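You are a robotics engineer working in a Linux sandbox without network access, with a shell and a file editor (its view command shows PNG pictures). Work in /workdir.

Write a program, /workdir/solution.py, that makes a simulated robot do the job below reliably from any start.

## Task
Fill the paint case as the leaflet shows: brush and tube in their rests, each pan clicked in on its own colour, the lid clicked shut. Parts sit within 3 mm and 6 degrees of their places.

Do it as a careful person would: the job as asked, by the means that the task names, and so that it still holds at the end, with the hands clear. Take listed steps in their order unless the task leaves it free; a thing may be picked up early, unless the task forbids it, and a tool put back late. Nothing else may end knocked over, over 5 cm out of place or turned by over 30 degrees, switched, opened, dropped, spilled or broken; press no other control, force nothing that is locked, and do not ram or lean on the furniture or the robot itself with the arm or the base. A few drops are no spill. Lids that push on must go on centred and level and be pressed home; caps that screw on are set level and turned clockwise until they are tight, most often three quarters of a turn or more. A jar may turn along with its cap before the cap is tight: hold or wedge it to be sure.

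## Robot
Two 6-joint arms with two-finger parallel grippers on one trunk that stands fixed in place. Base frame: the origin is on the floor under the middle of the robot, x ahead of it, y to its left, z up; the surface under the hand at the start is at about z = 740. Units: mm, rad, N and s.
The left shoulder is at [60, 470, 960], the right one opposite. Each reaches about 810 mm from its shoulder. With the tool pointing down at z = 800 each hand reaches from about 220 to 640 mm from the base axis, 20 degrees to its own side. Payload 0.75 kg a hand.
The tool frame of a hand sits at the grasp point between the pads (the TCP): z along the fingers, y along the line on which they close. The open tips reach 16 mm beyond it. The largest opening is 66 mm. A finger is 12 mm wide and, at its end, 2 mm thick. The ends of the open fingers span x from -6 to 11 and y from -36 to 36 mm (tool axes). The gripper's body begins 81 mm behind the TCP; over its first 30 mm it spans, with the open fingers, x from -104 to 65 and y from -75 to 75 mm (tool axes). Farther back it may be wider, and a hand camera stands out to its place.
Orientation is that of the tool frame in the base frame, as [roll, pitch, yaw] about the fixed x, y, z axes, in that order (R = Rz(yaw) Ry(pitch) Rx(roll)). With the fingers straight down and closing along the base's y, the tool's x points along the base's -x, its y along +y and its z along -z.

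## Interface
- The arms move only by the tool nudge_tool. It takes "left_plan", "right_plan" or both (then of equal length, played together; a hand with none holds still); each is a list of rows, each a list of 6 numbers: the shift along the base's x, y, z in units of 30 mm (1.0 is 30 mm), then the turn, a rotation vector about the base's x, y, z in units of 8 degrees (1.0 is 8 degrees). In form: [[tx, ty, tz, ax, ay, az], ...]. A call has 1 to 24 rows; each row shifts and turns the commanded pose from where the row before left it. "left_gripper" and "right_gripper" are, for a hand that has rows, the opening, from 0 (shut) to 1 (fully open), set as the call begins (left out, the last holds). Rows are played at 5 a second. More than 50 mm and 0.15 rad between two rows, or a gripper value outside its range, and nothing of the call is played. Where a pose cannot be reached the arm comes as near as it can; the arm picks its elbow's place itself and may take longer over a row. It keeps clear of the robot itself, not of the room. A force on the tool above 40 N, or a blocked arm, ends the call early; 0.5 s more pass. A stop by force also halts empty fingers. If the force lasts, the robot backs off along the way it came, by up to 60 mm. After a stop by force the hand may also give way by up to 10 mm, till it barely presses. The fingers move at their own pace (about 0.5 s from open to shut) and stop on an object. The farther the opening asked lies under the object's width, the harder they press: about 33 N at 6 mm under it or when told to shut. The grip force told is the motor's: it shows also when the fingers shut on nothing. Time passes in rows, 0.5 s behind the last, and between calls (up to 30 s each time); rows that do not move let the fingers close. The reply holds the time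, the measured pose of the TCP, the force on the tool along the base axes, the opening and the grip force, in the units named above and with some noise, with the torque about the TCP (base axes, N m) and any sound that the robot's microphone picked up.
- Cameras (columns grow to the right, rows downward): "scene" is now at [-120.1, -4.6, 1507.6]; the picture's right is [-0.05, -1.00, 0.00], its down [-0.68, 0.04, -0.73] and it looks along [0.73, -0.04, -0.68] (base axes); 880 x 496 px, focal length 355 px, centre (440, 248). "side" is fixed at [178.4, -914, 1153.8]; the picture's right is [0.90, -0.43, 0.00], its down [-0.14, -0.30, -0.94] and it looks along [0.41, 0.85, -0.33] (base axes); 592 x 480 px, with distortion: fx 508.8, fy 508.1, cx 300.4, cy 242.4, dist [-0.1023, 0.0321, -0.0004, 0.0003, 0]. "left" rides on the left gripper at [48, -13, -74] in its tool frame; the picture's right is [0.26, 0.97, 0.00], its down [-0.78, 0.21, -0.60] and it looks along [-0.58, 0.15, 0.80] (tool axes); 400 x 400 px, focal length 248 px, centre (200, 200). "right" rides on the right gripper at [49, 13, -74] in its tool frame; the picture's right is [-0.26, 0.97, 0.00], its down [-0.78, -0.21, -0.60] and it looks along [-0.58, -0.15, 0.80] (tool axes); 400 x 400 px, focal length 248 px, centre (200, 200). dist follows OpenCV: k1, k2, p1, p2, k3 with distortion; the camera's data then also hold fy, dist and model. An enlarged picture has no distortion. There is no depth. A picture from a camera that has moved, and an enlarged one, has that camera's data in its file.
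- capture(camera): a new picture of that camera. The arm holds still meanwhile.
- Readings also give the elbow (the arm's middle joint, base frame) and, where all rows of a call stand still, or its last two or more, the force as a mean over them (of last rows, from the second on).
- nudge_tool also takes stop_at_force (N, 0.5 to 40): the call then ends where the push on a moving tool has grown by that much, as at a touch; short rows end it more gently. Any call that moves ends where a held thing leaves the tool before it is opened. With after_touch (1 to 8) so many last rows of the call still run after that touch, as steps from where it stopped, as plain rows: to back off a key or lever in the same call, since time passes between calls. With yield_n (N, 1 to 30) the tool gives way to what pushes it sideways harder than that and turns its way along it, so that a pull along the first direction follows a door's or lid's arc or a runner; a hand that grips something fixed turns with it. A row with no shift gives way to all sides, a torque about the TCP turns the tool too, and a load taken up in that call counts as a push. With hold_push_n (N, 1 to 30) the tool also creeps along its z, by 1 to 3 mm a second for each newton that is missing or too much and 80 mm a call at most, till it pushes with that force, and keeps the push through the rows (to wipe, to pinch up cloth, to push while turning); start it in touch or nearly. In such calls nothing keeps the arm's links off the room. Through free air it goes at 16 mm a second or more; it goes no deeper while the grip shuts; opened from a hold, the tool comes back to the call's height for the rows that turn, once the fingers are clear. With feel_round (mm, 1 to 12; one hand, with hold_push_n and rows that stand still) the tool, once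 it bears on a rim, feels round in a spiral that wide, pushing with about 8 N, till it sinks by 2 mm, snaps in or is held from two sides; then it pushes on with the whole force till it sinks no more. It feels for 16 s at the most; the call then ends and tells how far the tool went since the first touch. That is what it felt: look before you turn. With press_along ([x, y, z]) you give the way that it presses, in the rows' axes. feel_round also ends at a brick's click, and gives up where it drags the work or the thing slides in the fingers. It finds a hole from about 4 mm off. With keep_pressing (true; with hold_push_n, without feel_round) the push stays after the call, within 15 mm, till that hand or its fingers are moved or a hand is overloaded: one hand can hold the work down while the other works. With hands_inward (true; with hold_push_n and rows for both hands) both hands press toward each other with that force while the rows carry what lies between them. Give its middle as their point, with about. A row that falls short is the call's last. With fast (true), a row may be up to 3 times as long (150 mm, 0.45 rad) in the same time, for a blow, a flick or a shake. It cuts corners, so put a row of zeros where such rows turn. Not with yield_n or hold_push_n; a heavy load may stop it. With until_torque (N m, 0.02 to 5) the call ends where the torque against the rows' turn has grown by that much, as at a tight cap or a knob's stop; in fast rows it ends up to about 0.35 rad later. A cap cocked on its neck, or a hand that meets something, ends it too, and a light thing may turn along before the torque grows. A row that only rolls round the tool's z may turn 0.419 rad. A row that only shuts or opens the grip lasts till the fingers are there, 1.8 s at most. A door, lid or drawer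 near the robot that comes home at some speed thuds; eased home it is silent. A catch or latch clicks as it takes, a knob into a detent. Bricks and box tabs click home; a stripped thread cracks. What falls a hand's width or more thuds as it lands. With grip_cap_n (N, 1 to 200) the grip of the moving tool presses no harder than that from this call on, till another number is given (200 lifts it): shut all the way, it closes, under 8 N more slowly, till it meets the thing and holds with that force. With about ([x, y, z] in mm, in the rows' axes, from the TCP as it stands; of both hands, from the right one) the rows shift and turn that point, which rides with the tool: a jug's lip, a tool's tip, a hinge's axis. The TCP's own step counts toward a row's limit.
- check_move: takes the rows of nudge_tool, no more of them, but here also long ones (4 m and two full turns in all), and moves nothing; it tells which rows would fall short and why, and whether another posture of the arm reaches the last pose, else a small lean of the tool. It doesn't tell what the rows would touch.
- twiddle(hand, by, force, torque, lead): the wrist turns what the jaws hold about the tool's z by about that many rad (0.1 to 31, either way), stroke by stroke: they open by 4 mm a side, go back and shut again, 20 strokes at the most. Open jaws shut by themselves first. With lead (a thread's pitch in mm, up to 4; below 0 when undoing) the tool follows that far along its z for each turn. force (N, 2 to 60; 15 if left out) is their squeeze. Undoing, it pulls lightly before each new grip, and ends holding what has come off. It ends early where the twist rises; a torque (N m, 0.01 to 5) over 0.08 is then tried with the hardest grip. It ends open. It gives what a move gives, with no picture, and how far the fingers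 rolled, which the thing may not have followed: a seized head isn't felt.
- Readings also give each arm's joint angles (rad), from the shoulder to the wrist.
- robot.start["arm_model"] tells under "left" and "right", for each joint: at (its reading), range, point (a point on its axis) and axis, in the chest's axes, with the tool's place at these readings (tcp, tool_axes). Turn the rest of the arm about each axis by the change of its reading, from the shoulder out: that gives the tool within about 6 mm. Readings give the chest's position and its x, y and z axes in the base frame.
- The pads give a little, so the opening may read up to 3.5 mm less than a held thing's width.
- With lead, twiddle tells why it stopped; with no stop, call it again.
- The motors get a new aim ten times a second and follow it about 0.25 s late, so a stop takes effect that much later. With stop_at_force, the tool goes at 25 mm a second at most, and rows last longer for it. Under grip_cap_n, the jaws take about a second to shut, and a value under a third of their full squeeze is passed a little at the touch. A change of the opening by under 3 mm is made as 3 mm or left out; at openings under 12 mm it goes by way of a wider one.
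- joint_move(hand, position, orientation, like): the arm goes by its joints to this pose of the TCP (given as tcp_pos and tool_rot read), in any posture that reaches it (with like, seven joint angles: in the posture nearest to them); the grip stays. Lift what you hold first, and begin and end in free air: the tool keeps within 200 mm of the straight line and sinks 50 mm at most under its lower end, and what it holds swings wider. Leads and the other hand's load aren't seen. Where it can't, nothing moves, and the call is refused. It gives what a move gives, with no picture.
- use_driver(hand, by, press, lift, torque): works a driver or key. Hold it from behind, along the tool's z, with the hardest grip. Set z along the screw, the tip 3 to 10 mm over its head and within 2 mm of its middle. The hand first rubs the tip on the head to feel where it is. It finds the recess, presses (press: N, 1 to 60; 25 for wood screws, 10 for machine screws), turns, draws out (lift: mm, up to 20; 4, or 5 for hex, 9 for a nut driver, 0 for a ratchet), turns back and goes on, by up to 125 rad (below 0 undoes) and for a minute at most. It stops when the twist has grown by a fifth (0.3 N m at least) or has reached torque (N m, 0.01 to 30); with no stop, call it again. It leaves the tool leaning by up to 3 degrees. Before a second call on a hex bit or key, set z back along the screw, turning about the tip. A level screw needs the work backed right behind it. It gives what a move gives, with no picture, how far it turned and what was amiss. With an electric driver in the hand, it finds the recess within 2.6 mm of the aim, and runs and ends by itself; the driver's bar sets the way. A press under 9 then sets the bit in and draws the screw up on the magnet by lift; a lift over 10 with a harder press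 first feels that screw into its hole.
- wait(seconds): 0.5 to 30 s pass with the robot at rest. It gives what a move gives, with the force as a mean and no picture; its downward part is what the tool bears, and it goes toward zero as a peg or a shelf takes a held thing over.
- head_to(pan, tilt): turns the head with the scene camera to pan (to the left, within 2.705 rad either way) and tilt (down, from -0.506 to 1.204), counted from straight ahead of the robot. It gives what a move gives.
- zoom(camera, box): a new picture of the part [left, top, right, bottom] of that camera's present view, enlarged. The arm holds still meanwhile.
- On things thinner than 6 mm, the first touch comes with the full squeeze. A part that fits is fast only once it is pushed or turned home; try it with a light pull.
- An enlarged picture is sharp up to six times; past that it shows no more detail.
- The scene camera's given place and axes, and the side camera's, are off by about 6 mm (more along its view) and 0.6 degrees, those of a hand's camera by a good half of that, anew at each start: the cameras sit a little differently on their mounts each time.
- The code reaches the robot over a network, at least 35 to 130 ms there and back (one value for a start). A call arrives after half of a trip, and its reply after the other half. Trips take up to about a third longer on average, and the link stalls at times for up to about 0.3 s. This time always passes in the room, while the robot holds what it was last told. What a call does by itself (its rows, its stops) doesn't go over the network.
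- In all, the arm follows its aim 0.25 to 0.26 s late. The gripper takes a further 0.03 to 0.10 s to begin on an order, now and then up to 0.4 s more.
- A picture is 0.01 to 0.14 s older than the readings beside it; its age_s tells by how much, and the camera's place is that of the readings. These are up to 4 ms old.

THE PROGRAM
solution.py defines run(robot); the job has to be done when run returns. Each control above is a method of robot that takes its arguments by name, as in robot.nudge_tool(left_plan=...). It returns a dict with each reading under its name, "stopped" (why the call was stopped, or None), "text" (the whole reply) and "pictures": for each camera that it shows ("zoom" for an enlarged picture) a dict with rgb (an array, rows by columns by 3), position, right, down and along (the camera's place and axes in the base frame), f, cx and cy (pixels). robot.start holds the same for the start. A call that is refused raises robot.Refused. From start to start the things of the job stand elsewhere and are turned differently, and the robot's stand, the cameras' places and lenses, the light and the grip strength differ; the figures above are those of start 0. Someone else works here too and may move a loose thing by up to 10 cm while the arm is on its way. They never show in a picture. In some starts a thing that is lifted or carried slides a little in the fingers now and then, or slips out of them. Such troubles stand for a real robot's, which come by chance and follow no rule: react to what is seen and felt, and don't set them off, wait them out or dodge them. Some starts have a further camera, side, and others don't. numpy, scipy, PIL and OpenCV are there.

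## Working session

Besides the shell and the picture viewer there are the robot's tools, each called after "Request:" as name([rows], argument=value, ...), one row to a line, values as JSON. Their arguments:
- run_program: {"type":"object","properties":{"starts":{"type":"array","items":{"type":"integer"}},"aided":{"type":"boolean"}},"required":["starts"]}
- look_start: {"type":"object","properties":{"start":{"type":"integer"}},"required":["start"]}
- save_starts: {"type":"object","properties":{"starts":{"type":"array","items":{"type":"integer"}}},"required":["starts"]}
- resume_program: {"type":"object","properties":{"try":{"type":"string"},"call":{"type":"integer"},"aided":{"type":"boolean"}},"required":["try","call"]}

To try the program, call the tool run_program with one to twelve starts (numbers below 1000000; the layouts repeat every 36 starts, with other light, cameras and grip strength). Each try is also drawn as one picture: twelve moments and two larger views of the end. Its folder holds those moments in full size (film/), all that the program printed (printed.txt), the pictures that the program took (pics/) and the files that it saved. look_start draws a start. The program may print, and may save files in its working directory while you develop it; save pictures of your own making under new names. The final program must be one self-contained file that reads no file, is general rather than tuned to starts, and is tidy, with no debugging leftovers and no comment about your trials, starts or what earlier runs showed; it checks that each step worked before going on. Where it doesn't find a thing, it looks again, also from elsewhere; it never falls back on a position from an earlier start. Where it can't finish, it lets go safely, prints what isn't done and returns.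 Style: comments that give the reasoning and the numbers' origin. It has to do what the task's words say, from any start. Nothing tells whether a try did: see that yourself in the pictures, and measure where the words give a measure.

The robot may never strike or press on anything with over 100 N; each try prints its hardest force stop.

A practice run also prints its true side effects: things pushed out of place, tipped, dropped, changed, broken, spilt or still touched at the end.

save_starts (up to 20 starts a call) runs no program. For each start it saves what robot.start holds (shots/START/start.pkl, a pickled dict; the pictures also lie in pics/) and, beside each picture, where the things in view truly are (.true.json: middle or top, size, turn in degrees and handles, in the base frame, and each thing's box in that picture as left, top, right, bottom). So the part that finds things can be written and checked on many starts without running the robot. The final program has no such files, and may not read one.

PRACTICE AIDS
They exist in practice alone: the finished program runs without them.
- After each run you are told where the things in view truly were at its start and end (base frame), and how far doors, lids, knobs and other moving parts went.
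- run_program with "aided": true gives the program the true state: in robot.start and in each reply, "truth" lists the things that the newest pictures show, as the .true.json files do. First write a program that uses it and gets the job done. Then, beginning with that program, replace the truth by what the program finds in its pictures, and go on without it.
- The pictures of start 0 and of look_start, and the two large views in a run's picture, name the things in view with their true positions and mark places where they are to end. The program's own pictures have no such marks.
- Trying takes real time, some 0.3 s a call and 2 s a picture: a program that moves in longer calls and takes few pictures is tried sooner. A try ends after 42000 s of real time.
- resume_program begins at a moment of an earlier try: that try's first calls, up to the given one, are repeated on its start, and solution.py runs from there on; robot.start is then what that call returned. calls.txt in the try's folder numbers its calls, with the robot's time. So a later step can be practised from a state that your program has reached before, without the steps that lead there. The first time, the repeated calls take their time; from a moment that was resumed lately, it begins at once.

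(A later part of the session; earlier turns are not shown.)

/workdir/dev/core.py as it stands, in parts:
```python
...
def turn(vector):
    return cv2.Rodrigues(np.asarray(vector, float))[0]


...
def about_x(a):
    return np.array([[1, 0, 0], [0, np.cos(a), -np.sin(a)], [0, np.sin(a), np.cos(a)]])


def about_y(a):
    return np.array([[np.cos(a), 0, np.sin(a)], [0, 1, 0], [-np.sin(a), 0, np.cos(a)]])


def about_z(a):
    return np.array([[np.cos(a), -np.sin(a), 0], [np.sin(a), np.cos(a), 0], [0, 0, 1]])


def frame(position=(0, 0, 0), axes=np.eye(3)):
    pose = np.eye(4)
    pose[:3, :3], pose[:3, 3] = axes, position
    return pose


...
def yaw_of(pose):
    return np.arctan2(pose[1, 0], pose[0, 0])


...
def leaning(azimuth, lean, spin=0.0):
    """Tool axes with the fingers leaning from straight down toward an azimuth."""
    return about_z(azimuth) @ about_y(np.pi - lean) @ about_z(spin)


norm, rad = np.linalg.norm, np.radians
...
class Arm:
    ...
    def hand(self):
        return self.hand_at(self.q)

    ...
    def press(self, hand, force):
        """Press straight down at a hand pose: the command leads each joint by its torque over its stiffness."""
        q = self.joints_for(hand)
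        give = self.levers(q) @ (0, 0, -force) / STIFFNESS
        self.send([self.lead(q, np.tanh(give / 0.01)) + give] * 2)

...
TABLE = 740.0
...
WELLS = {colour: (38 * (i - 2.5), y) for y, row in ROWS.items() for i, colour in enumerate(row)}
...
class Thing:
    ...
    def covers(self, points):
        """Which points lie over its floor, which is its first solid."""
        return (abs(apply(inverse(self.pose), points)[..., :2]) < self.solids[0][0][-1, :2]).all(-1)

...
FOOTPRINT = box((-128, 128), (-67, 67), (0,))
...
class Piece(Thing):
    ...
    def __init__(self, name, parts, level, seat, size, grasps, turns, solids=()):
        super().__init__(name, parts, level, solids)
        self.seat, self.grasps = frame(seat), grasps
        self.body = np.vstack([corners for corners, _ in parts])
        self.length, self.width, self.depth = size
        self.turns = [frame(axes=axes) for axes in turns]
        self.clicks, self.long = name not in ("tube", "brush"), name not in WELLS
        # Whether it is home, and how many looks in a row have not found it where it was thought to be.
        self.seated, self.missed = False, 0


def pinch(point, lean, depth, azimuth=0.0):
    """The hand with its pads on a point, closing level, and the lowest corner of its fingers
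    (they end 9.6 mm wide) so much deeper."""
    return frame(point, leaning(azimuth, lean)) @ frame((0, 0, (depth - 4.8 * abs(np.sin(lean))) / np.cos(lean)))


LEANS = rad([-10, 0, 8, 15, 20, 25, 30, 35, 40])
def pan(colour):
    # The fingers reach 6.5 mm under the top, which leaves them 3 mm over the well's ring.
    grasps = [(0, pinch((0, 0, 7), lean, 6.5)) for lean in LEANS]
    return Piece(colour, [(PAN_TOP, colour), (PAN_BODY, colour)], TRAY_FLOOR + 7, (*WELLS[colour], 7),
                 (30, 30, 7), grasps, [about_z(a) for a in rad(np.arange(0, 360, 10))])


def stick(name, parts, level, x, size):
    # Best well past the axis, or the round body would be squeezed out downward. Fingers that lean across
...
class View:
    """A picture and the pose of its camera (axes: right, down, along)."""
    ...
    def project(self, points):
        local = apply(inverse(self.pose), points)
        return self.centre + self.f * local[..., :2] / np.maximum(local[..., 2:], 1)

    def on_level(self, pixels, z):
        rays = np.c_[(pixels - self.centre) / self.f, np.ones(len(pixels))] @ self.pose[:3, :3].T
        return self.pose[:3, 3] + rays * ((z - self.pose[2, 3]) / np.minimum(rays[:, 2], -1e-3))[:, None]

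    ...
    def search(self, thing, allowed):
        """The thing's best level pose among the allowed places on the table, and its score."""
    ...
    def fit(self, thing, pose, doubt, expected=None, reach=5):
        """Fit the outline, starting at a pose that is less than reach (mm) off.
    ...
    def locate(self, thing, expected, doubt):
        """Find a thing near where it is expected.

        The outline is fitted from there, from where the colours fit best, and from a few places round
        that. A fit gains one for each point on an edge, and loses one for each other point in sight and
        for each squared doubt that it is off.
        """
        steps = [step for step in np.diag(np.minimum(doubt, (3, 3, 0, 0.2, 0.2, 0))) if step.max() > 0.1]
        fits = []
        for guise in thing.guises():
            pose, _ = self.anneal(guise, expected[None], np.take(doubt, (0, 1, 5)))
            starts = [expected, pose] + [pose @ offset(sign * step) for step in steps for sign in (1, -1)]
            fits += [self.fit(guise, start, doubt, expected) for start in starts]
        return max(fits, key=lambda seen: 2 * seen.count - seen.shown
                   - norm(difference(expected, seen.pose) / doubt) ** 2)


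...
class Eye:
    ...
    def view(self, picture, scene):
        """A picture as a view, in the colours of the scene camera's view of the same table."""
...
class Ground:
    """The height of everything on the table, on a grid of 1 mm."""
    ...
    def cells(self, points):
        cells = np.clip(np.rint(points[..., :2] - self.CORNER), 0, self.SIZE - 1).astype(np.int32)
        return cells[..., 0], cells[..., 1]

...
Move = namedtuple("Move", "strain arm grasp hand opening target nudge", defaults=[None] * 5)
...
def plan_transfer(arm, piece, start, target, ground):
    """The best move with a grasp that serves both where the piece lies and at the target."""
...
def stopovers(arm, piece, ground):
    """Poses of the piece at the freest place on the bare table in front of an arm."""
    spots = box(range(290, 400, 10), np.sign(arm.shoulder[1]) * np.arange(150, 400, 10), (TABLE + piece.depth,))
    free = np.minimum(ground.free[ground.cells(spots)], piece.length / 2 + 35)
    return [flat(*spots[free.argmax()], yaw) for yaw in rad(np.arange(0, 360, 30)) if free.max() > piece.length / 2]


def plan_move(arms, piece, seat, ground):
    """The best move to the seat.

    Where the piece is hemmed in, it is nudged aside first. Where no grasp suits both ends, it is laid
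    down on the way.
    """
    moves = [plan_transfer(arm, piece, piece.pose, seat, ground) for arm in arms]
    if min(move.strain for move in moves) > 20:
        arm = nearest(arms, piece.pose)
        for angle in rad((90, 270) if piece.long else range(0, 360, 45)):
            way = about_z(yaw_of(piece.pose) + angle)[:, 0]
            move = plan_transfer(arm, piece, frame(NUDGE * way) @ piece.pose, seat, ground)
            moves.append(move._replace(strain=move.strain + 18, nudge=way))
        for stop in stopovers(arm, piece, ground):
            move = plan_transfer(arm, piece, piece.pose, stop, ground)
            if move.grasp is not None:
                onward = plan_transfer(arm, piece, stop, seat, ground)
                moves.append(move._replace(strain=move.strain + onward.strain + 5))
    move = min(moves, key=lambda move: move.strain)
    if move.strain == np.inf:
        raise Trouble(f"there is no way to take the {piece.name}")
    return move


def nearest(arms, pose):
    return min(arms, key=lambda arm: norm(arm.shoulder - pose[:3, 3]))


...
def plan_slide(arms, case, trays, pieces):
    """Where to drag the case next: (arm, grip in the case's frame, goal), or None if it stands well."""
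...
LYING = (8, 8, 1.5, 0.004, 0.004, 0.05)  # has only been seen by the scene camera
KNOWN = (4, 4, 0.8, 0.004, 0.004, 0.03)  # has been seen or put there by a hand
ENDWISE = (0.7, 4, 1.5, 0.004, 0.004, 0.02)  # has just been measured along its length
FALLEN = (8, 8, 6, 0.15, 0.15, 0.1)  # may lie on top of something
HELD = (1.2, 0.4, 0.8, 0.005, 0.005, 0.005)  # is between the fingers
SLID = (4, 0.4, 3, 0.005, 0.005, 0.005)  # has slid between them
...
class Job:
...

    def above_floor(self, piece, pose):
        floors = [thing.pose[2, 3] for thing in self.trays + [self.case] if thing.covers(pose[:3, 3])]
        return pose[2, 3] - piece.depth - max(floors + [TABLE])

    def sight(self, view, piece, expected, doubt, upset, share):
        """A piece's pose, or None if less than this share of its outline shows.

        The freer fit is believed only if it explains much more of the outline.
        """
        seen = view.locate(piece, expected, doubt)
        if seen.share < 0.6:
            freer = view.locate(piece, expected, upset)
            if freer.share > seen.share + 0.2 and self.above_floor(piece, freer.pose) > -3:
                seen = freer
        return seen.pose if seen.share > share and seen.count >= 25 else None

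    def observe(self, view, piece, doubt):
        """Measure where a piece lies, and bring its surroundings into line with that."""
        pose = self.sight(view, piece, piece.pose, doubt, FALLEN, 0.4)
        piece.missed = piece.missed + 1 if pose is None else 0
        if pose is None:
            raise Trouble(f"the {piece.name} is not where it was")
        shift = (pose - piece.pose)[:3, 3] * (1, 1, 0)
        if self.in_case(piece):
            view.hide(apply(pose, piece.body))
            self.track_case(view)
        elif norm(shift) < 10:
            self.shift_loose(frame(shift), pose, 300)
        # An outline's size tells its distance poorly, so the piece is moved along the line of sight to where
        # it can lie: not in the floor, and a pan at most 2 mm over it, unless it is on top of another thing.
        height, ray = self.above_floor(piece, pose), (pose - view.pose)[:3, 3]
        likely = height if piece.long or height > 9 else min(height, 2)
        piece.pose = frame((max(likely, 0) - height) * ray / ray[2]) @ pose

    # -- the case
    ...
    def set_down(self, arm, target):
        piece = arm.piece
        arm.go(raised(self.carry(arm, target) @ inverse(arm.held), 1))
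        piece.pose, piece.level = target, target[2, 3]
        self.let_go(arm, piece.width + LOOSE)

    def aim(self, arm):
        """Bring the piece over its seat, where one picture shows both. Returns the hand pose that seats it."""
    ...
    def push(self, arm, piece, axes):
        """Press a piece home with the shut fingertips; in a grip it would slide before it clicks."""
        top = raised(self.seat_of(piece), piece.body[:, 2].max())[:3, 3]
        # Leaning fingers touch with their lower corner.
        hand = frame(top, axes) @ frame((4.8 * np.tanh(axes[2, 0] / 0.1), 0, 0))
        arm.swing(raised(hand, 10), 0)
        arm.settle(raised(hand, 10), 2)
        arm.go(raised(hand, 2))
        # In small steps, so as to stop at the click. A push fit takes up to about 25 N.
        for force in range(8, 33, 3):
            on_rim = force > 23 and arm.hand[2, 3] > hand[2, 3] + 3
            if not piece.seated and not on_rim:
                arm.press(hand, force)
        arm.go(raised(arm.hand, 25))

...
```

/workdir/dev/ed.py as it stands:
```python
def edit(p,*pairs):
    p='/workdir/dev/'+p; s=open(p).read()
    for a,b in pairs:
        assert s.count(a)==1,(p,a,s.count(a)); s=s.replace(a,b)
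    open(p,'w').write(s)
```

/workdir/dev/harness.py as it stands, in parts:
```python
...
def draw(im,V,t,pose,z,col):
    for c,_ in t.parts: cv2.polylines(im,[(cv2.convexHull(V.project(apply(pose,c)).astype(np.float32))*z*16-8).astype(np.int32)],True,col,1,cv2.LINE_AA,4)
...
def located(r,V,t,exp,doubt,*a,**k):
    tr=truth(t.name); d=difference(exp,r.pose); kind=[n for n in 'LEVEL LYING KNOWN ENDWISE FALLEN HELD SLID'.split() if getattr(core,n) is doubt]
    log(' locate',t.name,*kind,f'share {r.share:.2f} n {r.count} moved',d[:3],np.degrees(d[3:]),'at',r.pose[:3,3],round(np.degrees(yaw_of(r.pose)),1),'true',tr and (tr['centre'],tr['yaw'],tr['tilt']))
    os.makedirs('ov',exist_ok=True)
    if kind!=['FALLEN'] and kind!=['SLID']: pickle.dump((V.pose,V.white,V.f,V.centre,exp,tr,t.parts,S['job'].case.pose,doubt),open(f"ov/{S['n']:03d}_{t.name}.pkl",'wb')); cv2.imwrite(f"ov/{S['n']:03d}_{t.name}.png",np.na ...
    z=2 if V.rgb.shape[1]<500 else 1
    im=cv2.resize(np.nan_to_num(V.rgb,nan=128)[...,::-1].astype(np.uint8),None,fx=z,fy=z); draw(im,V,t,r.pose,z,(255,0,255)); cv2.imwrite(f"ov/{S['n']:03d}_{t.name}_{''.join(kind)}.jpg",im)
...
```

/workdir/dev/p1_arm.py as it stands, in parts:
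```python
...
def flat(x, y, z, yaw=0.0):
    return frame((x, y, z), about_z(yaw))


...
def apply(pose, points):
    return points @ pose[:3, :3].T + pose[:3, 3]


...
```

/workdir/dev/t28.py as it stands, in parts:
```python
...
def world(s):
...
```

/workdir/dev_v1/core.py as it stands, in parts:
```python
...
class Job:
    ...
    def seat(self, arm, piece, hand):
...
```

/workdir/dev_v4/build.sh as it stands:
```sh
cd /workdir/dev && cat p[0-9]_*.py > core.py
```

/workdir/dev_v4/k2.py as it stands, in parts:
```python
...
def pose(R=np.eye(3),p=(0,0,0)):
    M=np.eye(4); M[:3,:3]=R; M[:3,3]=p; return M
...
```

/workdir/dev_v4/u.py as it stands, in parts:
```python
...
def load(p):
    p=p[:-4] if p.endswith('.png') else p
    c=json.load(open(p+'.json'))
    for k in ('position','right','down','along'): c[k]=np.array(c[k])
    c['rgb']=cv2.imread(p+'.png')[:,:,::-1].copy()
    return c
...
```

View /workdir/pics/a.png

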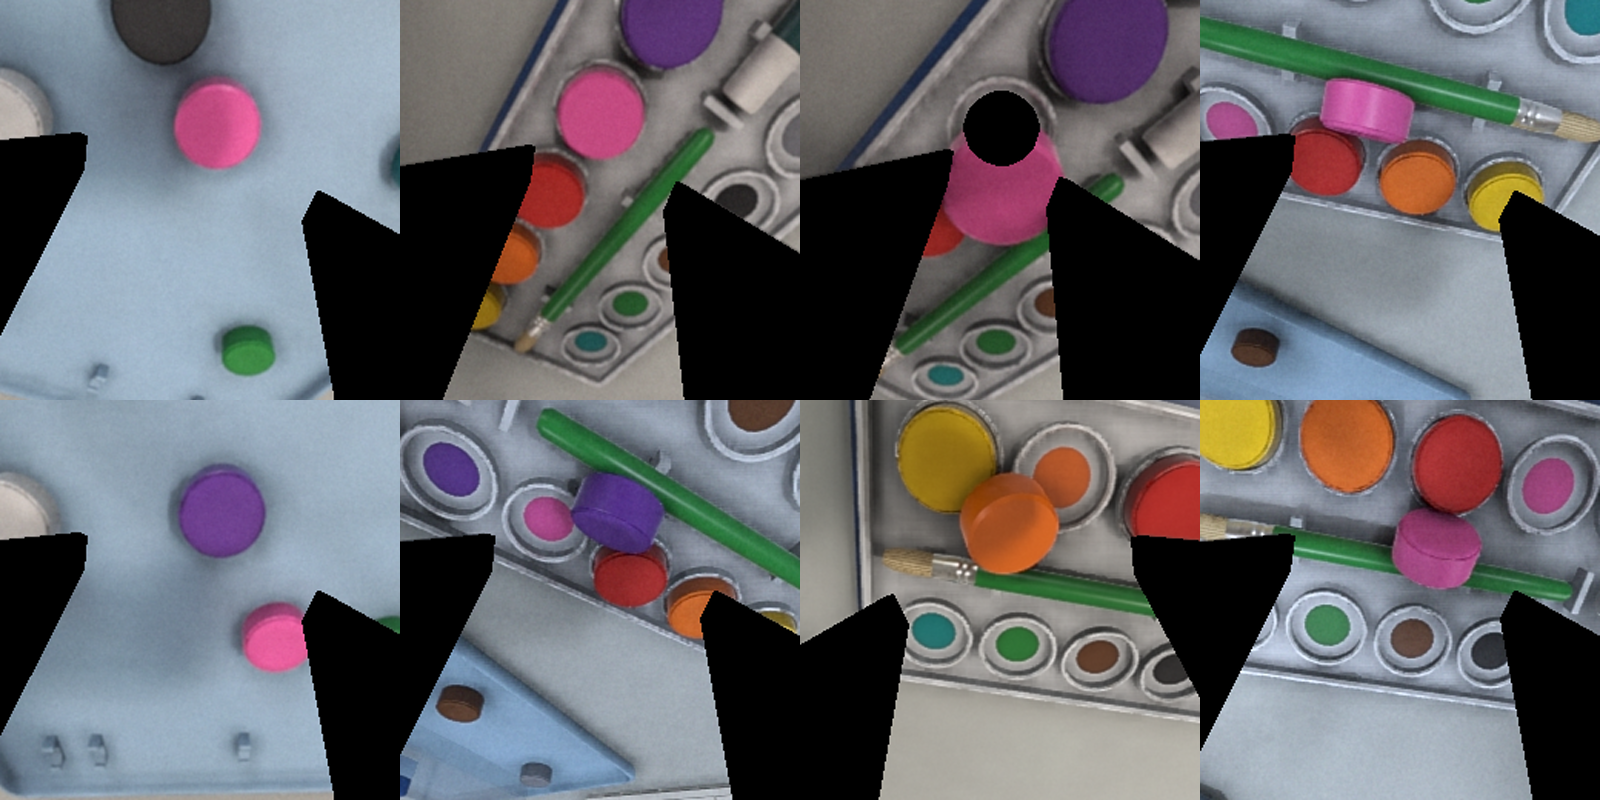

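```bash
cd /workdir/runs; awk '$1>=60 && $1<=72' 021_start0/log.txt | grep -v -e spot -e calib -e survey | cut -c1-170 | head -12; echo; awk '$1>=992 && $1<=1004' 021_start33/log.txt | grep -v -e spot -e calib -e survey | cut -c1-170| head -12; echo; grep -c "push .* True" 02[4567]_*/log.txt | awk -F: '{s+=$2} END{print s}'; grep -B3 "push .* False" 02[4567]_*/log.txt | cut -c1-150; cat 02[4567]_*/log.txt | grep -B1 " push .* True" | grep press | awk '{print $3}' | sort -n | uniq -c | tr '\n' ' '; cat 02[4567]_*/log.txt | grep -B1 " push lid True" | grep press | awk '{print $3}' | sort -n | uniq -c | tr '\n' ' '
```

```text
61  settle left 1.3 [0.5 0.2 1.2] F [-7.1  2.7  0.3] lean 15 at [644.  218.3 763.5]
62  settle left 1.2 [-0.3 -0.2  1.2] F [-7.3  2.8  0.2] lean 15 at [648.1 217.5 748. ]
63  grip left 0 -> 11.5 F [-5.   1.3  1.4]
64    REPLY nudge_tool stopped in row 3 (left hand): the held thing left the tool; the commanded pose is now the measured one ['stopped in row 3 (left hand): the held thi
64 ## 64 Setback: the left arm stopped: stopped in row 3 (left hand): the held thing left the tool; the commanded pose is now the measured one.
65  grip left 7.0 -> 5.9 F [ 1.3 -0.9  0. ]
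70    off {'tube': 3, 'brush': 2, 'red': 3, 'yellow': 2, 'orange': 1, 'blue': 1, 'purple': 2, 'pink': 2, 'green': 2, 'teal': 2, 'brown': 1, 'grey': 2, 'white': 2, 'black'
70  slide None
70 == put_in tube t 132.6
70  move left 1.8 [321.8 -66.  755. ]

992  settle left 0.8 [-0.2  0.8 -0.1] F [-2.6  1.2 -0.7] lean 9 at [564.2 273.9 758.5]
993  grip left 0 -> 28.6 F [-3.4  0.9  0.3]
996  locate yellow HELD share 0.73 n 46 moved [ 1.  -1.1 -0.8] [ 0.1  0.1 -0.3] at [302.5 -61.7 776.2] -67.2 true ([308.0, -63.0, 773.0], 7.0, 178)
996  locate yellow SLID share 0.51 n 37 moved [ 7.3 -0.5 -6.1] [ 0.3 12.9 -0.4] at [305.5 -67.2 770.9] -67.2 true ([308.0, -63.0, 773.0], 7.0, 178)
996  locate case LYING share 0.97 n 89 moved [-0.6  0.4  1.2] [-0.2 -0.1  0. ] at [335.8  34.4 747.1] 92.9 true ([340.0, 34.0, 747.0], 93.0, 0)
997    REPLY nudge_tool stopped in row 4 (left hand): the held thing left the tool; the commanded pose is now the measured one ['stopped in row 4 (left hand): the held th
997 ## 997 Setback: the left arm stopped: stopped in row 4 (left hand): the held thing left the tool; the commanded pose is now the measured one.
998  grip left 7.0 -> 5.9 F [ 0.3  0.  -0.6]
1003    off {'orange': 7, 'blue': 5, 'purple': 6, 'pink': 7, 'green': 7, 'teal': 5, 'brown': 6, 'grey': 8, 'white': 6, 'black': 5, 'lid': 8, 'case': 4}
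1003  slide None
1003 == put_in yellow t 1633.7

440
      6 8      91 11     173 14     136 17      31 20       1 23       7 14      20 17       4 20 
```

```bash
cd /workdir/dev; grep -a "== survey" ../runs/028_start64/log.txt | sed -n 2p; cat > t52.py <<'E'
from t28 import *
arms,P,case,trays=world(28); P=[p for p in P if p.pose is not None]
corners = FOOTPRINT[[0, 1, 3, 2, 0]]
edge = np.vstack([np.linspace(p, q, 20) for p, q in zip(corners, corners[1:])])
F=Ground(trays+P); print([t.pose[:2,3] for t in trays])
for y in 30,34,38,42:
    case.pose=flat(570,y,746,rad(31)); r=plan_slide(arms,case,trays,P); print(y,F.free[F.cells(apply(case.pose,edge))].min(),r and r[2][:2,3])
E
python t52.py; grep -n "\.free" p*.py
```

```text
31 == survey {'tray': [604, -311], 'tube': [703, 218], 'brush': [700, 345], 'red': [503, 299], 'yellow': [566, 373], 'orange': [635, -221], 'blue': [504, -221], 'purple': [655, 209], 'pink': [649, 264], 'green': [630, 374], 'teal': [502, 373], 'brown': [570, -221], 'grey': [688, -255], 'white': [600, 222], 'black': [534, 221], 'lid': [604, -356], 'case': [574, 37]}
[array([595. , 298.5]), array([ 571.6, -334.9])]
30 5.0 [364.  -6.]
34 1.0 [364.  -6.]
38 0.0 None
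42 0.0 None
p4_plan.py:25:        self.free = cv2.distanceTransform((self.heights == TABLE).astype(np.uint8), cv2.DIST_L2, 5)
p4_plan.py:116:    free = np.minimum(ground.free[ground.cells(spots)], piece.length / 2 + 35)
p4_plan.py:176:    needed = np.clip(floor.free[floor.cells(apply(case.pose, edge))].min() - 1, 1, 14)
p4_plan.py:185:        if floor.free[floor.cells((way[:, :3, :3] @ edge.T + way[:, :3, 3:]).transpose(0, 2, 1))].min() < needed:
```

```bash
cd /workdir/runs; python - <<'E'
import re,glob,numpy as np
for name in 'tube','brush':
    R=[]
    for f in glob.glob('02[5678]_*/log.txt'):
        for l in open(f):
            m=re.search(r'inspect '+name+r' ([\d.]+) miss \[(.*?)\] true \(array\(\[(.*?)\]',l)
            if m: R.append([float(m[1]),*map(float,m[2].split()),*map(float,m[3].split(','))])
    R=np.array(R); e=R[:,1:3]-R[:,4:6]; print(name,len(R),'meas err',e.mean(0).round(2),e.std(0).round(2),abs(e).max(0).round(1),'true along',R[:,4].mean().round(2),R[:,4].std().round(2),'score>.55',(R[:,0]>.55).mean().round(2),'>.4',(R[:,0]>.4).mean().round(2))
E
```

```text
tube 73 meas err [ 0.1  -0.16] [0.41 0.73] [1.2 2.1] true along -0.38 1.31 score>.55 0.19 >.4 0.36
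brush 75 meas err [-0.12  0.03] [3.39 0.64] [29.   1.8] true along 0.28 4.06 score>.55 0.21 >.4 0.43
```

```bash
cd /workdir/runs; grep -a "inspect brush" 02[5678]_*/log.txt | python -c "
import sys,re,numpy as np
E=[]
for l in sys.stdin:
    m=re.search(r'brush ([\d.]+) miss \[(.*?)\] true \(array\(\[(.*?)\]',l)
    if m:
        e=float(m[2].split()[0])-float(m[3].split(',')[0]); E.append(e)
        if abs(e)>1.2 or float(m[1])>1: print(l[:140].strip())
E=np.array(E); print(E[abs(E)<3].mean(),E[abs(E)<3].std())
"
```

```text
025_start43/log.txt:454  inspect brush 0.48 miss [ 1.2 -0.9  1.3] true (array([-0.2, -0.5,  0. ]), 0)
026_start54/log.txt:470  inspect brush 0.33 miss [-0.7 -0.7  0.9] true (array([-2. , -0.9,  0. ]), 0)
026_start69/log.txt:153  inspect brush 1.42 miss [-4.2  0.5  1.2] true (array([-5.2,  0.6,  0. ]), 45)
028_start68/log.txt:191  inspect brush 1.47 miss [-4.4 -0.1  0.3] true (array([-4. ,  0.3,  0. ]), 22)
028_start70/log.txt:151  inspect brush 1.44 miss [4.2 0.9 0.5] true (array([33.2,  0.3,  5. ]), 23)
0.2743243243243243 0.4978496491834769
```

```bash
cd /workdir; rm -rf dev_v5; cp -r dev dev_v5; cd dev; python - <<'E'
from ed import edit
edit('p2_vision.py',
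('''        The outline is fitted from there, from where the colours fit best, and from a few places round
        that. A fit gains one for each point on an edge, and loses one for each other point in sight and
        for each squared doubt that it is off.
        """
        steps = [step for step in np.diag(np.minimum(doubt, (3, 3, 0, 0.2, 0.2, 0))) if step.max() > 0.1]
''','''        The outline is fitted from there, from where the colours fit best, and from a few places and tilts
        round that. A fit gains one for each point on an edge, and loses one for each other point in sight
        and for each squared doubt that it is off.
        """
        steps = [step for step in np.diag(np.minimum(doubt, (3, 3, 0, 0.2, 0.2, 0))) if step.max() > 0.1]
'''),
('''            fits += [self.fit(guise, start, doubt, expected) for start in starts]
''','''            # Tilted far, a pan's middle is about 8 mm higher, on the same line of sight.
            middle = self.on_level(self.project(pose[None, :3, 3]), expected[2, 3] + 8)[0]
            starts += [frame(middle, turn(tilt * about_z(azimuth)[:, 0]) @ about_z(yaw_of(expected)))
                       for tilt in np.arange(0.45, 3 * doubt[3], 0.45) for azimuth in rad(np.arange(0, 360, 45))]
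            fits += [self.fit(guise, start, doubt, expected) for start in starts]
'''))
E
sh build.sh; cat > t53.py <<'E'
import sys,re,glob,os,pickle,time; sys.path.insert(0,'/workdir/dev')
from core import *
from harness import draw
np.set_printoptions(precision=1,suppress=True); ims=[]
for f in sorted(glob.glob('/workdir/runs/'+sys.argv[1]+'/ov/*.pkl')):
    name=os.path.basename(f)[4:-4].lstrip('_')
    if name not in WELLS: continue
    pose,white,fo,cen,exp,tr,parts,cp,doubt=pickle.load(open(f,'rb'))
    if not tr or not 10<tr['tilt']<170 or doubt[0]<2: continue
    im=cv2.imread(f[:-3]+'png')[...,::-1].astype(np.float32); raw=im[...,::-1].astype(np.uint8); im[im.sum(2)==0]=np.nan
    V=View(im,fo,cen,pose); V.white=white; P=pan(name); a=V.locate(P,exp,doubt); t0=time.time(); s=V.locate(P,exp,(8,8,6,.5,.5,.1))
    print(f[14:-4],tr['centre'],tr['tilt'],f'level {a.share:.2f} free {s.share:.2f} n {s.count}',s.pose[:3,3],round(np.degrees(np.arccos(s.pose[2,2]))),f'{time.time()-t0:.1f}s')
    big=cv2.resize(raw,None,fx=2,fy=2); draw(big,V,P,s.pose,2,(0,255,255)); x,y=np.clip(V.project(s.pose[:3,3])*2,100,700).astype(int); ims.append(big[y-100:y+100,x-100:x+100])
while len(ims)%8: ims.append(ims[0]*0)
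cv2.imwrite('/workdir/pics/a.png',np.vstack([np.hstack(ims[i:i+8]) for i in range(0,len(ims),8)]))
E
cd /tmp && python /workdir/dev/t53.py '02[78]_*'
```

```text
027_start59/ov/392_grey [328.0, 58.0, 756.0] 14 level 0.77 free 0.97 n 87 [327.   54.3 754.9] 10 0.2s
027_start59/ov/397_grey [328.0, 58.0, 756.0] 14 level 0.82 free 0.95 n 84 [326.1  56.  760.7] 25 0.2s
028_start64/ov/500_green [304.0, 65.0, 758.0] 13 level 0.69 free 0.90 n 79 [309.7  68.3 759.8] 13 0.2s
028_start68/ov/383_orange [316.0, -51.0, 763.0] 157 level 0.40 free 0.77 n 71 [324.4 -55.  763.4] 18 0.2s
028_start70/ov/391_purple [398.0, -3.0, 760.0] 39 level 0.51 free 0.89 n 64 [394.3  -3.  760.2] 79 0.2s
028_start70/ov/468_pink [424.0, 19.0, 762.0] 58 level 0.34 free 0.89 n 57 [424.8  13.8 750.3] 57 0.2s
028_start70/ov/502_pink [424.0, 19.0, 762.0] 58 level 0.36 free 0.90 n 65 [419.9  19.  764.7] 59 0.2s
028_start70/ov/514_pink [415.0, 13.0, 763.0] 66 level 0.59 free 0.71 n 53 [409.5  19.5 762.7] 42 0.2s
028_start70/ov/538_pink [419.0, 20.0, 763.0] 67 level 0.00 free 0.00 n 0 [411.8  52.3 755.8] 74 0.2s
028_start70/ov/593_pink [419.0, 20.0, 763.0] 67 level 0.37 free 0.76 n 48 [421.7  10.7 753.6] 50 0.2s
028_start70/ov/627_pink [419.0, 20.0, 763.0] 67 level 0.57 free 0.77 n 53 [412.1  22.4 753.2] 46 0.2s
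028_start70/ov/641_pink [421.0, 14.0, 765.0] 99 level 0.38 free 0.82 n 55 [419.9  11.1 754.7] 79 0.2s
028_start70/ov/673_pink [421.0, 14.0, 765.0] 99 level 0.57 free 0.78 n 56 [418.3  17.5 762.9] 23 0.2s
028_start70/ov/691_pink [421.0, 14.0, 765.0] 99 level 0.57 free 0.72 n 57 [422.1  14.2 763.6] 82 0.2s
028_start70/ov/703_pink [419.0, 16.0, 761.0] 90 level 0.60 free 0.81 n 52 [425.7   7.9 747.5] 99 0.2s
028_start70/ov/717_pink [289.0, 153.0, 755.0] 90 level 0.52 free 0.95 n 73 [287.8 151.9 752.7] 90 0.2s
028_start70/ov/764_pink [396.0, -26.0, 761.0] 90 level 0.42 free 0.92 n 65 [395.6 -27.2 760.2] 90 0.2s
028_start70/ov/769_pink [396.0, -26.0, 761.0] 90 level 0.44 free 0.94 n 65 [394.1 -25.2 759.3] 91 0.2s
028_start70/ov/790_pink [398.0, -28.0, 761.0] 90 level 0.61 free 0.97 n 71 [396.5 -27.4 759.3] 90 0.2s
028_start70/ov/806_pink [396.0, -22.0, 761.0] 90 level 0.51 free 0.97 n 70 [394.4 -21.9 759.5] 91 0.2s
028_start71/ov/1606_red [309.0, -35.0, 756.0] 169 level 0.77 free 0.97 n 83 [311.7 -31.6 759.8] 18 0.2s
028_start72/ov/1143_blue [356.0, -113.0, 756.0] 169 level 0.40 free 0.47 n 38 [ 355.9 -111.3  753.2] 9 0.2s
028_start72/ov/1174_blue [356.0, -113.0, 756.0] 169 level 0.73 free 0.92 n 77 [ 355.5 -112.   756.2] 11 0.2s
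```

View /workdir/pics/a.png

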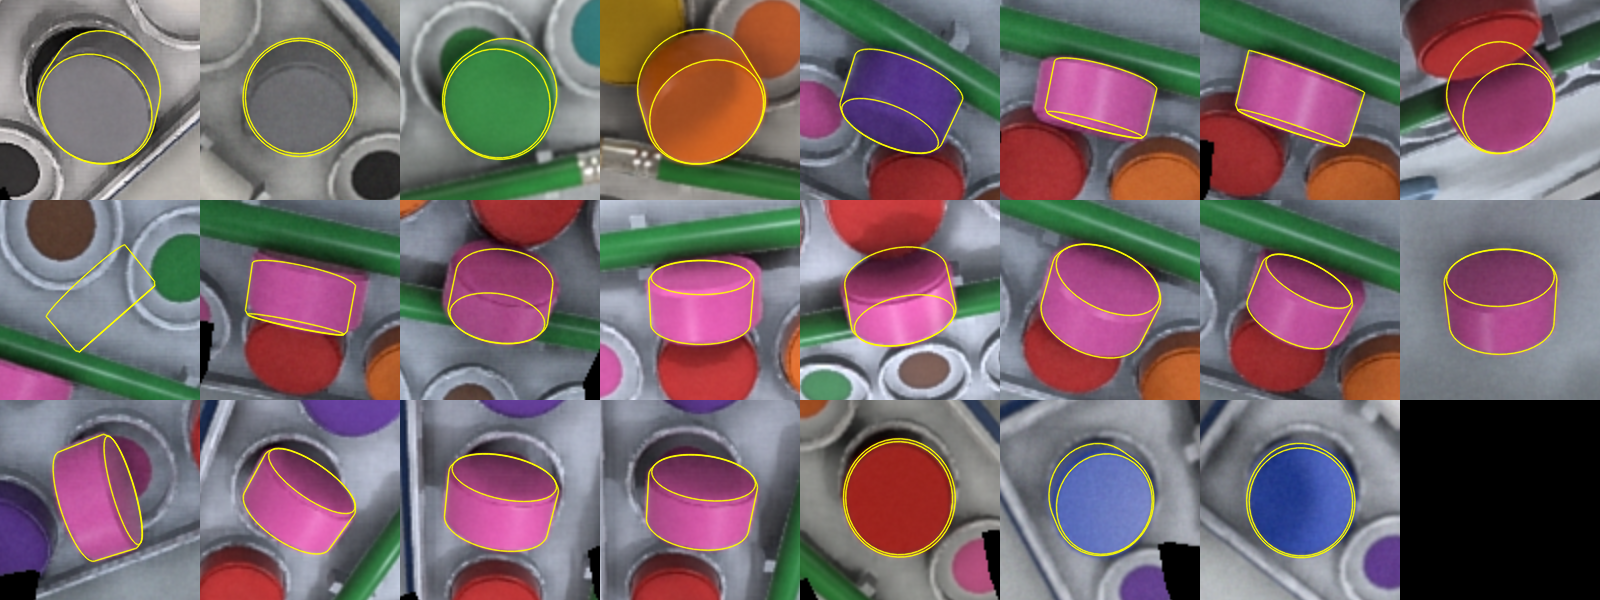

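```bash
cd /workdir/dev; python - <<'E'
from ed import edit
edit('p2_vision.py',
('''            # Tilted far, a pan's middle is about 8 mm higher, on the same line of sight.
            middle = self.on_level(self.project(pose[None, :3, 3]), expected[2, 3] + 8)[0]
            starts += [frame(middle, turn(tilt * about_z(azimuth)[:, 0]) @ about_z(yaw_of(expected)))
                       for tilt in np.arange(0.45, 3 * doubt[3], 0.45) for azimuth in rad(np.arange(0, 360, 45))]
''','''            if doubt[3] > 0.5:
                # On its rim, a pan has its middle 15 mm over the table or over the things in the case.
                starts += [frame(self.on_level(self.project(pose[None, :3, 3]), TABLE + height)[0],
                                 pose[:3, :3] @ turn(tilt * about_z(azimuth)[:, 0])) for height in (15, 23)
                           for tilt in (0.5, 1, 1.5) for azimuth in rad(np.arange(0, 360, 36))]
'''),
('''        # Whether it is home, and how many looks in a row have not found it where it was thought to be.
        self.seated, self.missed = False, 0
''','''        # Whether it is home, whether it has turned out to be upside down (a pan looks alike from both sides),
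        # and how many looks in a row have not found it where it was thought to be.
        self.seated, self.capsized, self.missed = False, False, 0
'''),
('''    grasps = [(0, pinch((0, 0, 7), lean, 6.5)) for lean in LEANS]
''','''    grasps = [(0, pinch((0, 0, 7), lean, 6.5)) for lean in LEANS]
    # On its rim it is taken by its middle. The gripper's body clears the table while the fingers lean
    # from -40 to 50 degrees, so the first of these grasps serves to give it a quarter turn.
    grasps += [(extra, frame(axes=leaning(0, rad(lean))) @ frame((0, 0, depth)))
               for lean in (-40, -65, 65, -90, 90) for extra, depth in ((10, 2), (14, -2))]
'''))
edit('p4_plan.py',
('''        self.free = cv2.distanceTransform((self.heights == TABLE).astype(np.uint8), cv2.DIST_L2, 5)
''','''        # How far the bare table reaches round each place; below zero within a thing.
        self.free = np.subtract(*(cv2.distanceTransform(cells.astype(np.uint8), cv2.DIST_L2, 5)
                                  for cells in (self.heights == TABLE, self.heights > TABLE)))
'''),
("needed = np.clip(floor.free[floor.cells(apply(case.pose, edge))].min() - 1, 1, 14)","needed = min(floor.free[floor.cells(apply(case.pose, edge))].min() - 1, 14)"),
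("piece.length / 2 + 35)","piece.length / 2 + 75)"),
('''def plan_move(arms, piece, seat, ground):
    """The best move to the seat.

    Where the piece is hemmed in, it is nudged aside first. Where no grasp suits both ends, it is laid
    down on the way.
    """
    moves = [plan_transfer(arm, piece, piece.pose, seat, ground) for arm in arms]
    if min(move.strain for move in moves) > 20:
        arm = nearest(arms, piece.pose)
''','''ON_RIM, OTHER_FACE = frame((0, 0, 7.75), about_y(np.pi / 2)), frame(axes=about_x(np.pi))


def righting_moves(arm, piece, ground):
    """Moves that lay a pan flat on the bare table, or stand it on its rim there to be laid on its other face."""
    stops = stopovers(arm, piece, ground)
    for stop in stops[:1]:
        move = plan_transfer(arm, piece, piece.pose, stop, ground)
        yield move._replace(strain=move.strain + 1000 * piece.capsized)
    for stop in stops:
        move = plan_transfer(arm, piece, piece.pose, stop @ ON_RIM, ground)
        if move.grasp is not None:
            onward = plan_transfer(arm, piece, stop @ ON_RIM @ OTHER_FACE, stop, ground)
            yield move._replace(strain=move.strain + onward.strain)


def plan_move(arms, piece, seat, ground):
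    """The best move to the seat.

    Where the piece is hemmed in, it is nudged aside first. Where no grasp suits both ends, it is laid
    down on the way. A pan that has fallen badly is set right first.
    """
    moves, arm = [plan_transfer(arm, piece, piece.pose, seat, ground) for arm in arms], nearest(arms, piece.pose)
    if piece.capsized or not piece.long and piece.pose[2, 2] < np.cos(rad(35)):
        moves = [Move(np.inf), *righting_moves(arm, piece, ground)]
    elif min(move.strain for move in moves) > 20:
'''))
edit('p5_job.py',
("HELD = (1.2","TUMBLED = (8, 8, 8, 0.6, 0.6, 0.1)  # may lean on something at any angle\nHELD = (1.2"),
('''    def above_floor(self, piece, pose):
        floors = [thing.pose[2, 3] for thing in self.trays + [self.case] if thing.covers(pose[:3, 3])]
        return pose[2, 3] - piece.depth - max(floors + [TABLE])
''','''    def above_floor(self, pose):
        floors = [thing.pose[2, 3] for thing in self.trays + [self.case] if thing.covers(pose[:3, 3])]
        return pose[2, 3] - max(floors + [TABLE])
'''),
('''        if seen.share < 0.6:
            freer = view.locate(piece, expected, upset)
            if freer.share > seen.share + 0.2 and self.above_floor(piece, freer.pose) > -3:
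''','''        if seen.share < 0.65:
            freer = view.locate(piece, expected, upset)
            if freer.share > seen.share + 0.2 and self.above_floor(freer.pose) > piece.depth - 3:
'''),
("piece.pose, doubt, FALLEN, 0.4)","piece.pose, doubt, FALLEN if piece.long else TUMBLED, 0.4)"),
('''        # An outline's size tells its distance poorly, so the piece is moved along the line of sight to where
        # it can lie: not in the floor, and a pan at most 2 mm over it, unless it is on top of another thing.
        height, ray = self.above_floor(piece, pose), (pose - view.pose)[:3, 3]
        likely = height if piece.long or height > 9 else min(height, 2)
        piece.pose = frame((max(likely, 0) - height) * ray / ray[2]) @ pose
''','''        # An outline's size tells its distance poorly. A level piece has its middle at most 10 mm over the floor,
        # unless it is on top of another one; a pan is moved there along the line of sight.
        height = self.above_floor(pose)
        likely = np.clip(height, piece.depth, 10 if height < 16 and pose[2, 2] > 0.99 else None)
        way = np.array([0, 0, 1]) if piece.long else (pose - view.pose)[:3, 3]
        piece.pose = frame((likely - height) * way / way[2]) @ pose
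'''),
('''        piece.pose, piece.level = target, target[2, 3]
''','''        piece.pose, piece.level = target, target[2, 3]
        if target[2, 2] < 0.5:
            piece.pose, piece.capsized = target @ OTHER_FACE, False
'''),
('''        for force in range(8, 33, 3):
            on_rim = force > 23 and arm.hand[2, 3] > hand[2, 3] + 3
            if not piece.seated and not on_rim:
                arm.press(hand, force)
''','''        for force in range(8, 30, 3):
            on_rim = force > 23 and arm.hand[2, 3] > hand[2, 3] + 3
            if not piece.seated and not on_rim:
                # A pan that is down in its well and will not click is upside down.
                piece.capsized = force > 23 and not piece.long
                arm.press(hand, force)
'''))
edit('harness.py',("'LEVEL LYING KNOWN ENDWISE FALLEN HELD SLID'","'LEVEL LYING KNOWN ENDWISE FALLEN TUMBLED HELD SLID'"),("if kind!=['FALLEN'] and kind!=['SLID']:","if kind[0] not in('FALLEN','SLID','TUMBLED'):"))
E
sh build.sh; cat > t54.py <<'E'
import sys,re,glob,os,pickle,time; sys.path.insert(0,'/workdir/dev')
from core import *
from multiprocessing import Pool
np.set_printoptions(precision=1,suppress=True)
def one(f):
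    name=os.path.basename(f)[:-4].split('_')[1]
    if name not in WELLS: return
    pose,white,fo,cen,exp,tr,parts,cp,doubt=pickle.load(open(f,'rb'))
    if not tr or doubt[0]<2: return
    im=cv2.imread(f[:-3]+'png')[...,::-1].astype(np.float32); im[im.sum(2)==0]=np.nan
    V=View(im,fo,cen,pose); V.white=white; P=pan(name); a=V.locate(P,exp,doubt)
    if a.share>.7: return
    s=V.locate(P,exp,TUMBLED)
    return f"{f[14:-4]} {tr['centre']} {tr['tilt']} level {a.share:.2f} free {s.share:.2f} n {s.count} {s.pose[:3,3]} {round(np.degrees(np.arccos(s.pose[2,2])))}"
if __name__=='__main__':
    fs=sorted(glob.glob('/workdir/runs/'+sys.argv[1]+'/ov/*.pkl'))
    for r in Pool(2).map(one,fs):
        if r: print(r)
E
OMP_NUM_THREADS=1 python t54.py '02[5678]_*'
```

```text
025_start38/ov/398_pink [397.0, -28.0, 756.0] 13 level 0.70 free 0.93 n 76 [399.6 -22.1 755.4] 17
026_start38/ov/307_teal [445.0, 188.0, 751.0] 0 level 0.00 free 0.00 n 0 [444.7 253.4 762.6] 57
026_start41/ov/443_grey [326.0, 18.0, 756.0] 14 level 0.67 free 0.90 n 74 [325.   13.8 759.2] 39
026_start41/ov/445_grey [326.0, 18.0, 756.0] 14 level 0.58 free 0.88 n 71 [328.7  13.7 752.8] 14
026_start53/ov/433_teal [385.0, -82.0, 755.0] 0 level 0.69 free 0.74 n 57 [386.7 -93.7 750.8] 1
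026_start56/ov/487_black [301.0, -28.0, 755.0] 0 level 0.62 free 0.75 n 61 [301.6 -24.7 759.2] 6
027_start60/ov/338_teal [384.0, -76.0, 755.0] 0 level 0.67 free 0.75 n 59 [395.8 -78.  748.9] 3
027_start62/ov/437_black [289.0, -7.0, 755.0] 0 level 0.68 free 0.87 n 71 [294.2  -6.5 752.6] 10
027_start63/ov/122_red [546.0, 283.0, 751.0] 0 level 0.00 free 0.00 n 0 [456.7 264.2 751.6] 0
027_start64/ov/262_pink [673.0, 219.0, 751.0] 0 level 0.00 free 0.00 n 0 [655.4 270.5 752.5] 45
028_start60/ov/1038_pink [297.0, 32.0, 753.0] 180 level 0.69 free 0.85 n 73 [310.3  34.7 754. ] 13
028_start60/ov/1181_pink [296.0, 31.0, 753.0] 180 level 0.69 free 0.80 n 69 [308.7  34.7 755.1] 4
028_start60/ov/252_orange [598.0, -270.0, 751.0] 0 level 0.00 free 0.00 n 0 [ 569.7 -226.8  751.1] 1
028_start60/ov/601_pink [301.0, 32.0, 753.0] 180 level 0.68 free 0.82 n 71 [307.   32.9 755.4] 5
028_start60/ov/879_pink [299.0, 32.0, 753.0] 180 level 0.67 free 0.85 n 73 [312.9  34.3 751.8] 13
028_start64/ov/500_green [304.0, 65.0, 758.0] 13 level 0.69 free 0.91 n 78 [311.   67.8 757.5] 15
028_start64/ov/728_black [313.0, -22.0, 758.0] 0 level 0.00 free 0.00 n 0 [ 207.8 -277.1  750.4] 50
028_start64/ov/737_black [313.0, -22.0, 758.0] 0 level 0.00 free 0.00 n 0 [ 208.6 -284.5  748.2] 47
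028_start68/ov/383_orange [316.0, -51.0, 763.0] 157 level 0.40 free 0.79 n 73 [324.3 -55.  763.4] 18
028_start70/ov/391_purple [398.0, -3.0, 760.0] 39 level 0.51 free 0.90 n 65 [394.1  -2.9 760.5] 79
028_start70/ov/468_pink [424.0, 19.0, 762.0] 58 level 0.34 free 0.87 n 61 [420.   18.6 764.5] 61
028_start70/ov/502_pink [424.0, 19.0, 762.0] 58 level 0.36 free 0.93 n 64 [423.6  15.2 757.3] 59
028_start70/ov/514_pink [415.0, 13.0, 763.0] 66 level 0.59 free 0.73 n 53 [408.9  20.6 763. ] 31
028_start70/ov/538_pink [419.0, 20.0, 763.0] 67 level 0.00 free 0.00 n 0 [411.3  53.4 754.1] 73
028_start70/ov/593_pink [419.0, 20.0, 763.0] 67 level 0.37 free 0.79 n 54 [419.   19.2 765.1] 57
028_start70/ov/627_pink [419.0, 20.0, 763.0] 67 level 0.57 free 0.76 n 54 [414.3  21.7 759.7] 49
028_start70/ov/641_pink [421.0, 14.0, 765.0] 99 level 0.38 free 0.99 n 70 [419.8  13.8 765. ] 82
028_start70/ov/673_pink [421.0, 14.0, 765.0] 99 level 0.57 free 0.88 n 63 [419.7  14.9 764.6] 100
028_start70/ov/691_pink [421.0, 14.0, 765.0] 99 level 0.57 free 0.80 n 59 [421.6  14.  766. ] 87
028_start70/ov/703_pink [419.0, 16.0, 761.0] 90 level 0.60 free 0.86 n 55 [426.1   8.4 747.8] 98
028_start70/ov/717_pink [289.0, 153.0, 755.0] 90 level 0.52 free 0.95 n 73 [287.8 151.9 752.8] 90
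028_start70/ov/764_pink [396.0, -26.0, 761.0] 90 level 0.42 free 0.97 n 70 [395.6 -26.6 761. ] 90
028_start70/ov/769_pink [396.0, -26.0, 761.0] 90 level 0.44 free 0.94 n 65 [394.1 -25.3 759.6] 91
028_start70/ov/790_pink [398.0, -28.0, 761.0] 90 level 0.61 free 0.99 n 72 [396.4 -27.4 759.4] 90
028_start70/ov/806_pink [396.0, -22.0, 761.0] 90 level 0.51 free 0.97 n 70 [394.2 -22.1 760.2] 91
028_start71/ov/233_red [301.0, -27.0, 753.0] 180 level 0.60 free 0.85 n 71 [306.1 -24.7 753.2] 19
028_start72/ov/1143_blue [356.0, -113.0, 756.0] 169 level 0.40 free 0.50 n 40 [ 355.9 -111.1  752.9] 9
028_start72/ov/137_red [500.0, 228.0, 751.0] 0 level 0.00 free 0.00 n 0 [495.7 266.9 751.5] 4
028_start72/ov/1714_blue [355.0, -119.0, 753.0] 180 level 0.68 free 0.82 n 66 [ 353.7 -119.1  754.1] 7
028_start72/ov/324_blue [343.0, -90.0, 753.0] 180 level 0.70 free 0.81 n 66 [343.1 -88.9 752.3] 7
028_start72/ov/356_blue [344.0, -90.0, 753.0] 180 level 0.68 free 0.83 n 69 [343.5 -88.9 752.6] 7
028_start72/ov/427_blue [344.0, -90.0, 753.0] 180 level 0.68 free 0.79 n 66 [342.4 -90.3 756. ] 11
028_start72/ov/462_blue [344.0, -90.0, 753.0] 180 level 0.63 free 0.82 n 68 [342.9 -88.3 754. ] 17
028_start72/ov/660_blue [348.0, -90.0, 753.0] 180 level 0.65 free 0.84 n 67 [347.8 -88.2 752.2] 9
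028_start72/ov/794_blue [350.0, -92.0, 753.0] 180 level 0.62 free 0.80 n 66 [348.8 -90.9 755.9] 18
```

```bash
cd /workdir/dev; python - <<'E'
from ed import edit
edit('p4_plan.py',
('''    moves, arm = [plan_transfer(arm, piece, piece.pose, seat, ground) for arm in arms], nearest(arms, piece.pose)
    if piece.capsized or not piece.long and piece.pose[2, 2] < np.cos(rad(35)):
        moves = [Move(np.inf), *righting_moves(arm, piece, ground)]
    elif min(move.strain for move in moves) > 20:
''','''    moves = [plan_transfer(arm, piece, piece.pose, seat, ground) for arm in arms]
    if piece.capsized or not piece.long and piece.pose[2, 2] < np.cos(rad(35)):
        moves = [Move(np.inf), *(move for arm in arms for move in righting_moves(arm, piece, ground))]
    elif min(move.strain for move in moves) > 20:
        arm = nearest(arms, piece.pose)
'''))
E
sh build.sh; cat > t55.py <<'E'
from t28 import *
rng=np.random.default_rng(0)
for s in map(int,sys.argv[1:]):
    arms,P,case,trays=world(s); P=[p for p in P if p.pose is not None]
    for k in range(4):
        r=plan_slide(arms,case,trays,P)
        if r is None: break
        case.pose=r[2]
    i=rng.integers(2,len(P)-1); p=P[i]
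    for o in P[:i]: o.pose=case.pose@o.seat
    for mode in 'cap','stand','lean':
        seat=case.pose@p.seat; p.capsized=mode=='cap'; p.pose=seat if mode=='cap' else seat@flat(0,0,8,rng.uniform(0,6))@frame(axes=about_y(rad(90 if mode=='stand' else 55))); out=[]
        for k in range(5):
            t0=time.time()
            try: m=plan_move(arms,p,seat,Ground(P+trays+[case],p))
            except Trouble: out.append('NONE'); break
            put=m.target@m.grasp
            out.append(f"{m.arm.side[0]} {m.strain:.0f} take {np.degrees(np.arccos(-m.hand[2,2])):.0f} ->{m.target[:3,3].round()} {time.time()-t0:.0f}s;")
            if np.allclose(m.target,seat): break
            p.pose=m.target
            if m.target[2,2]<.5: p.pose,p.capsized=m.target@OTHER_FACE,False
        print(s,p.name,mode,*out,flush=True)
E
export OMP_NUM_THREADS=1; (python t55.py 0 5 > /tmp/a.txt & python t55.py 14 24 > /tmp/b.txt; wait); cat /tmp/a.txt /tmp/b.txt
```

```text
Traceback (most recent call last):
  File "/workdir/dev/t55.py", line 15, in <module>
    try: m=plan_move(arms,p,seat,Ground(P+trays+[case],p))
           ~~~~~~~~~^^^^^^^^^^^^^^^^^^^^^^^^^^^^^^^^^^^^^^
  File "/workdir/dev/core.py", line 919, in plan_move
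    moves = [Move(np.inf), *(move for arm in arms for move in righting_moves(arm, piece, ground))]
             ~~~~^^^^^^^^
TypeError: Move.__new__() missing 1 required positional argument: 'arm'
Traceback (most recent call last):
  File "/workdir/dev/t55.py", line 15, in <module>
    try: m=plan_move(arms,p,seat,Ground(P+trays+[case],p))
           ~~~~~~~~~^^^^^^^^^^^^^^^^^^^^^^^^^^^^^^^^^^^^^^
  File "/workdir/dev/core.py", line 919, in plan_move
    moves = [Move(np.inf), *(move for arm in arms for move in righting_moves(arm, piece, ground))]
             ~~~~^^^^^^^^
TypeError: Move.__new__() missing 1 required positional argument: 'arm'
```

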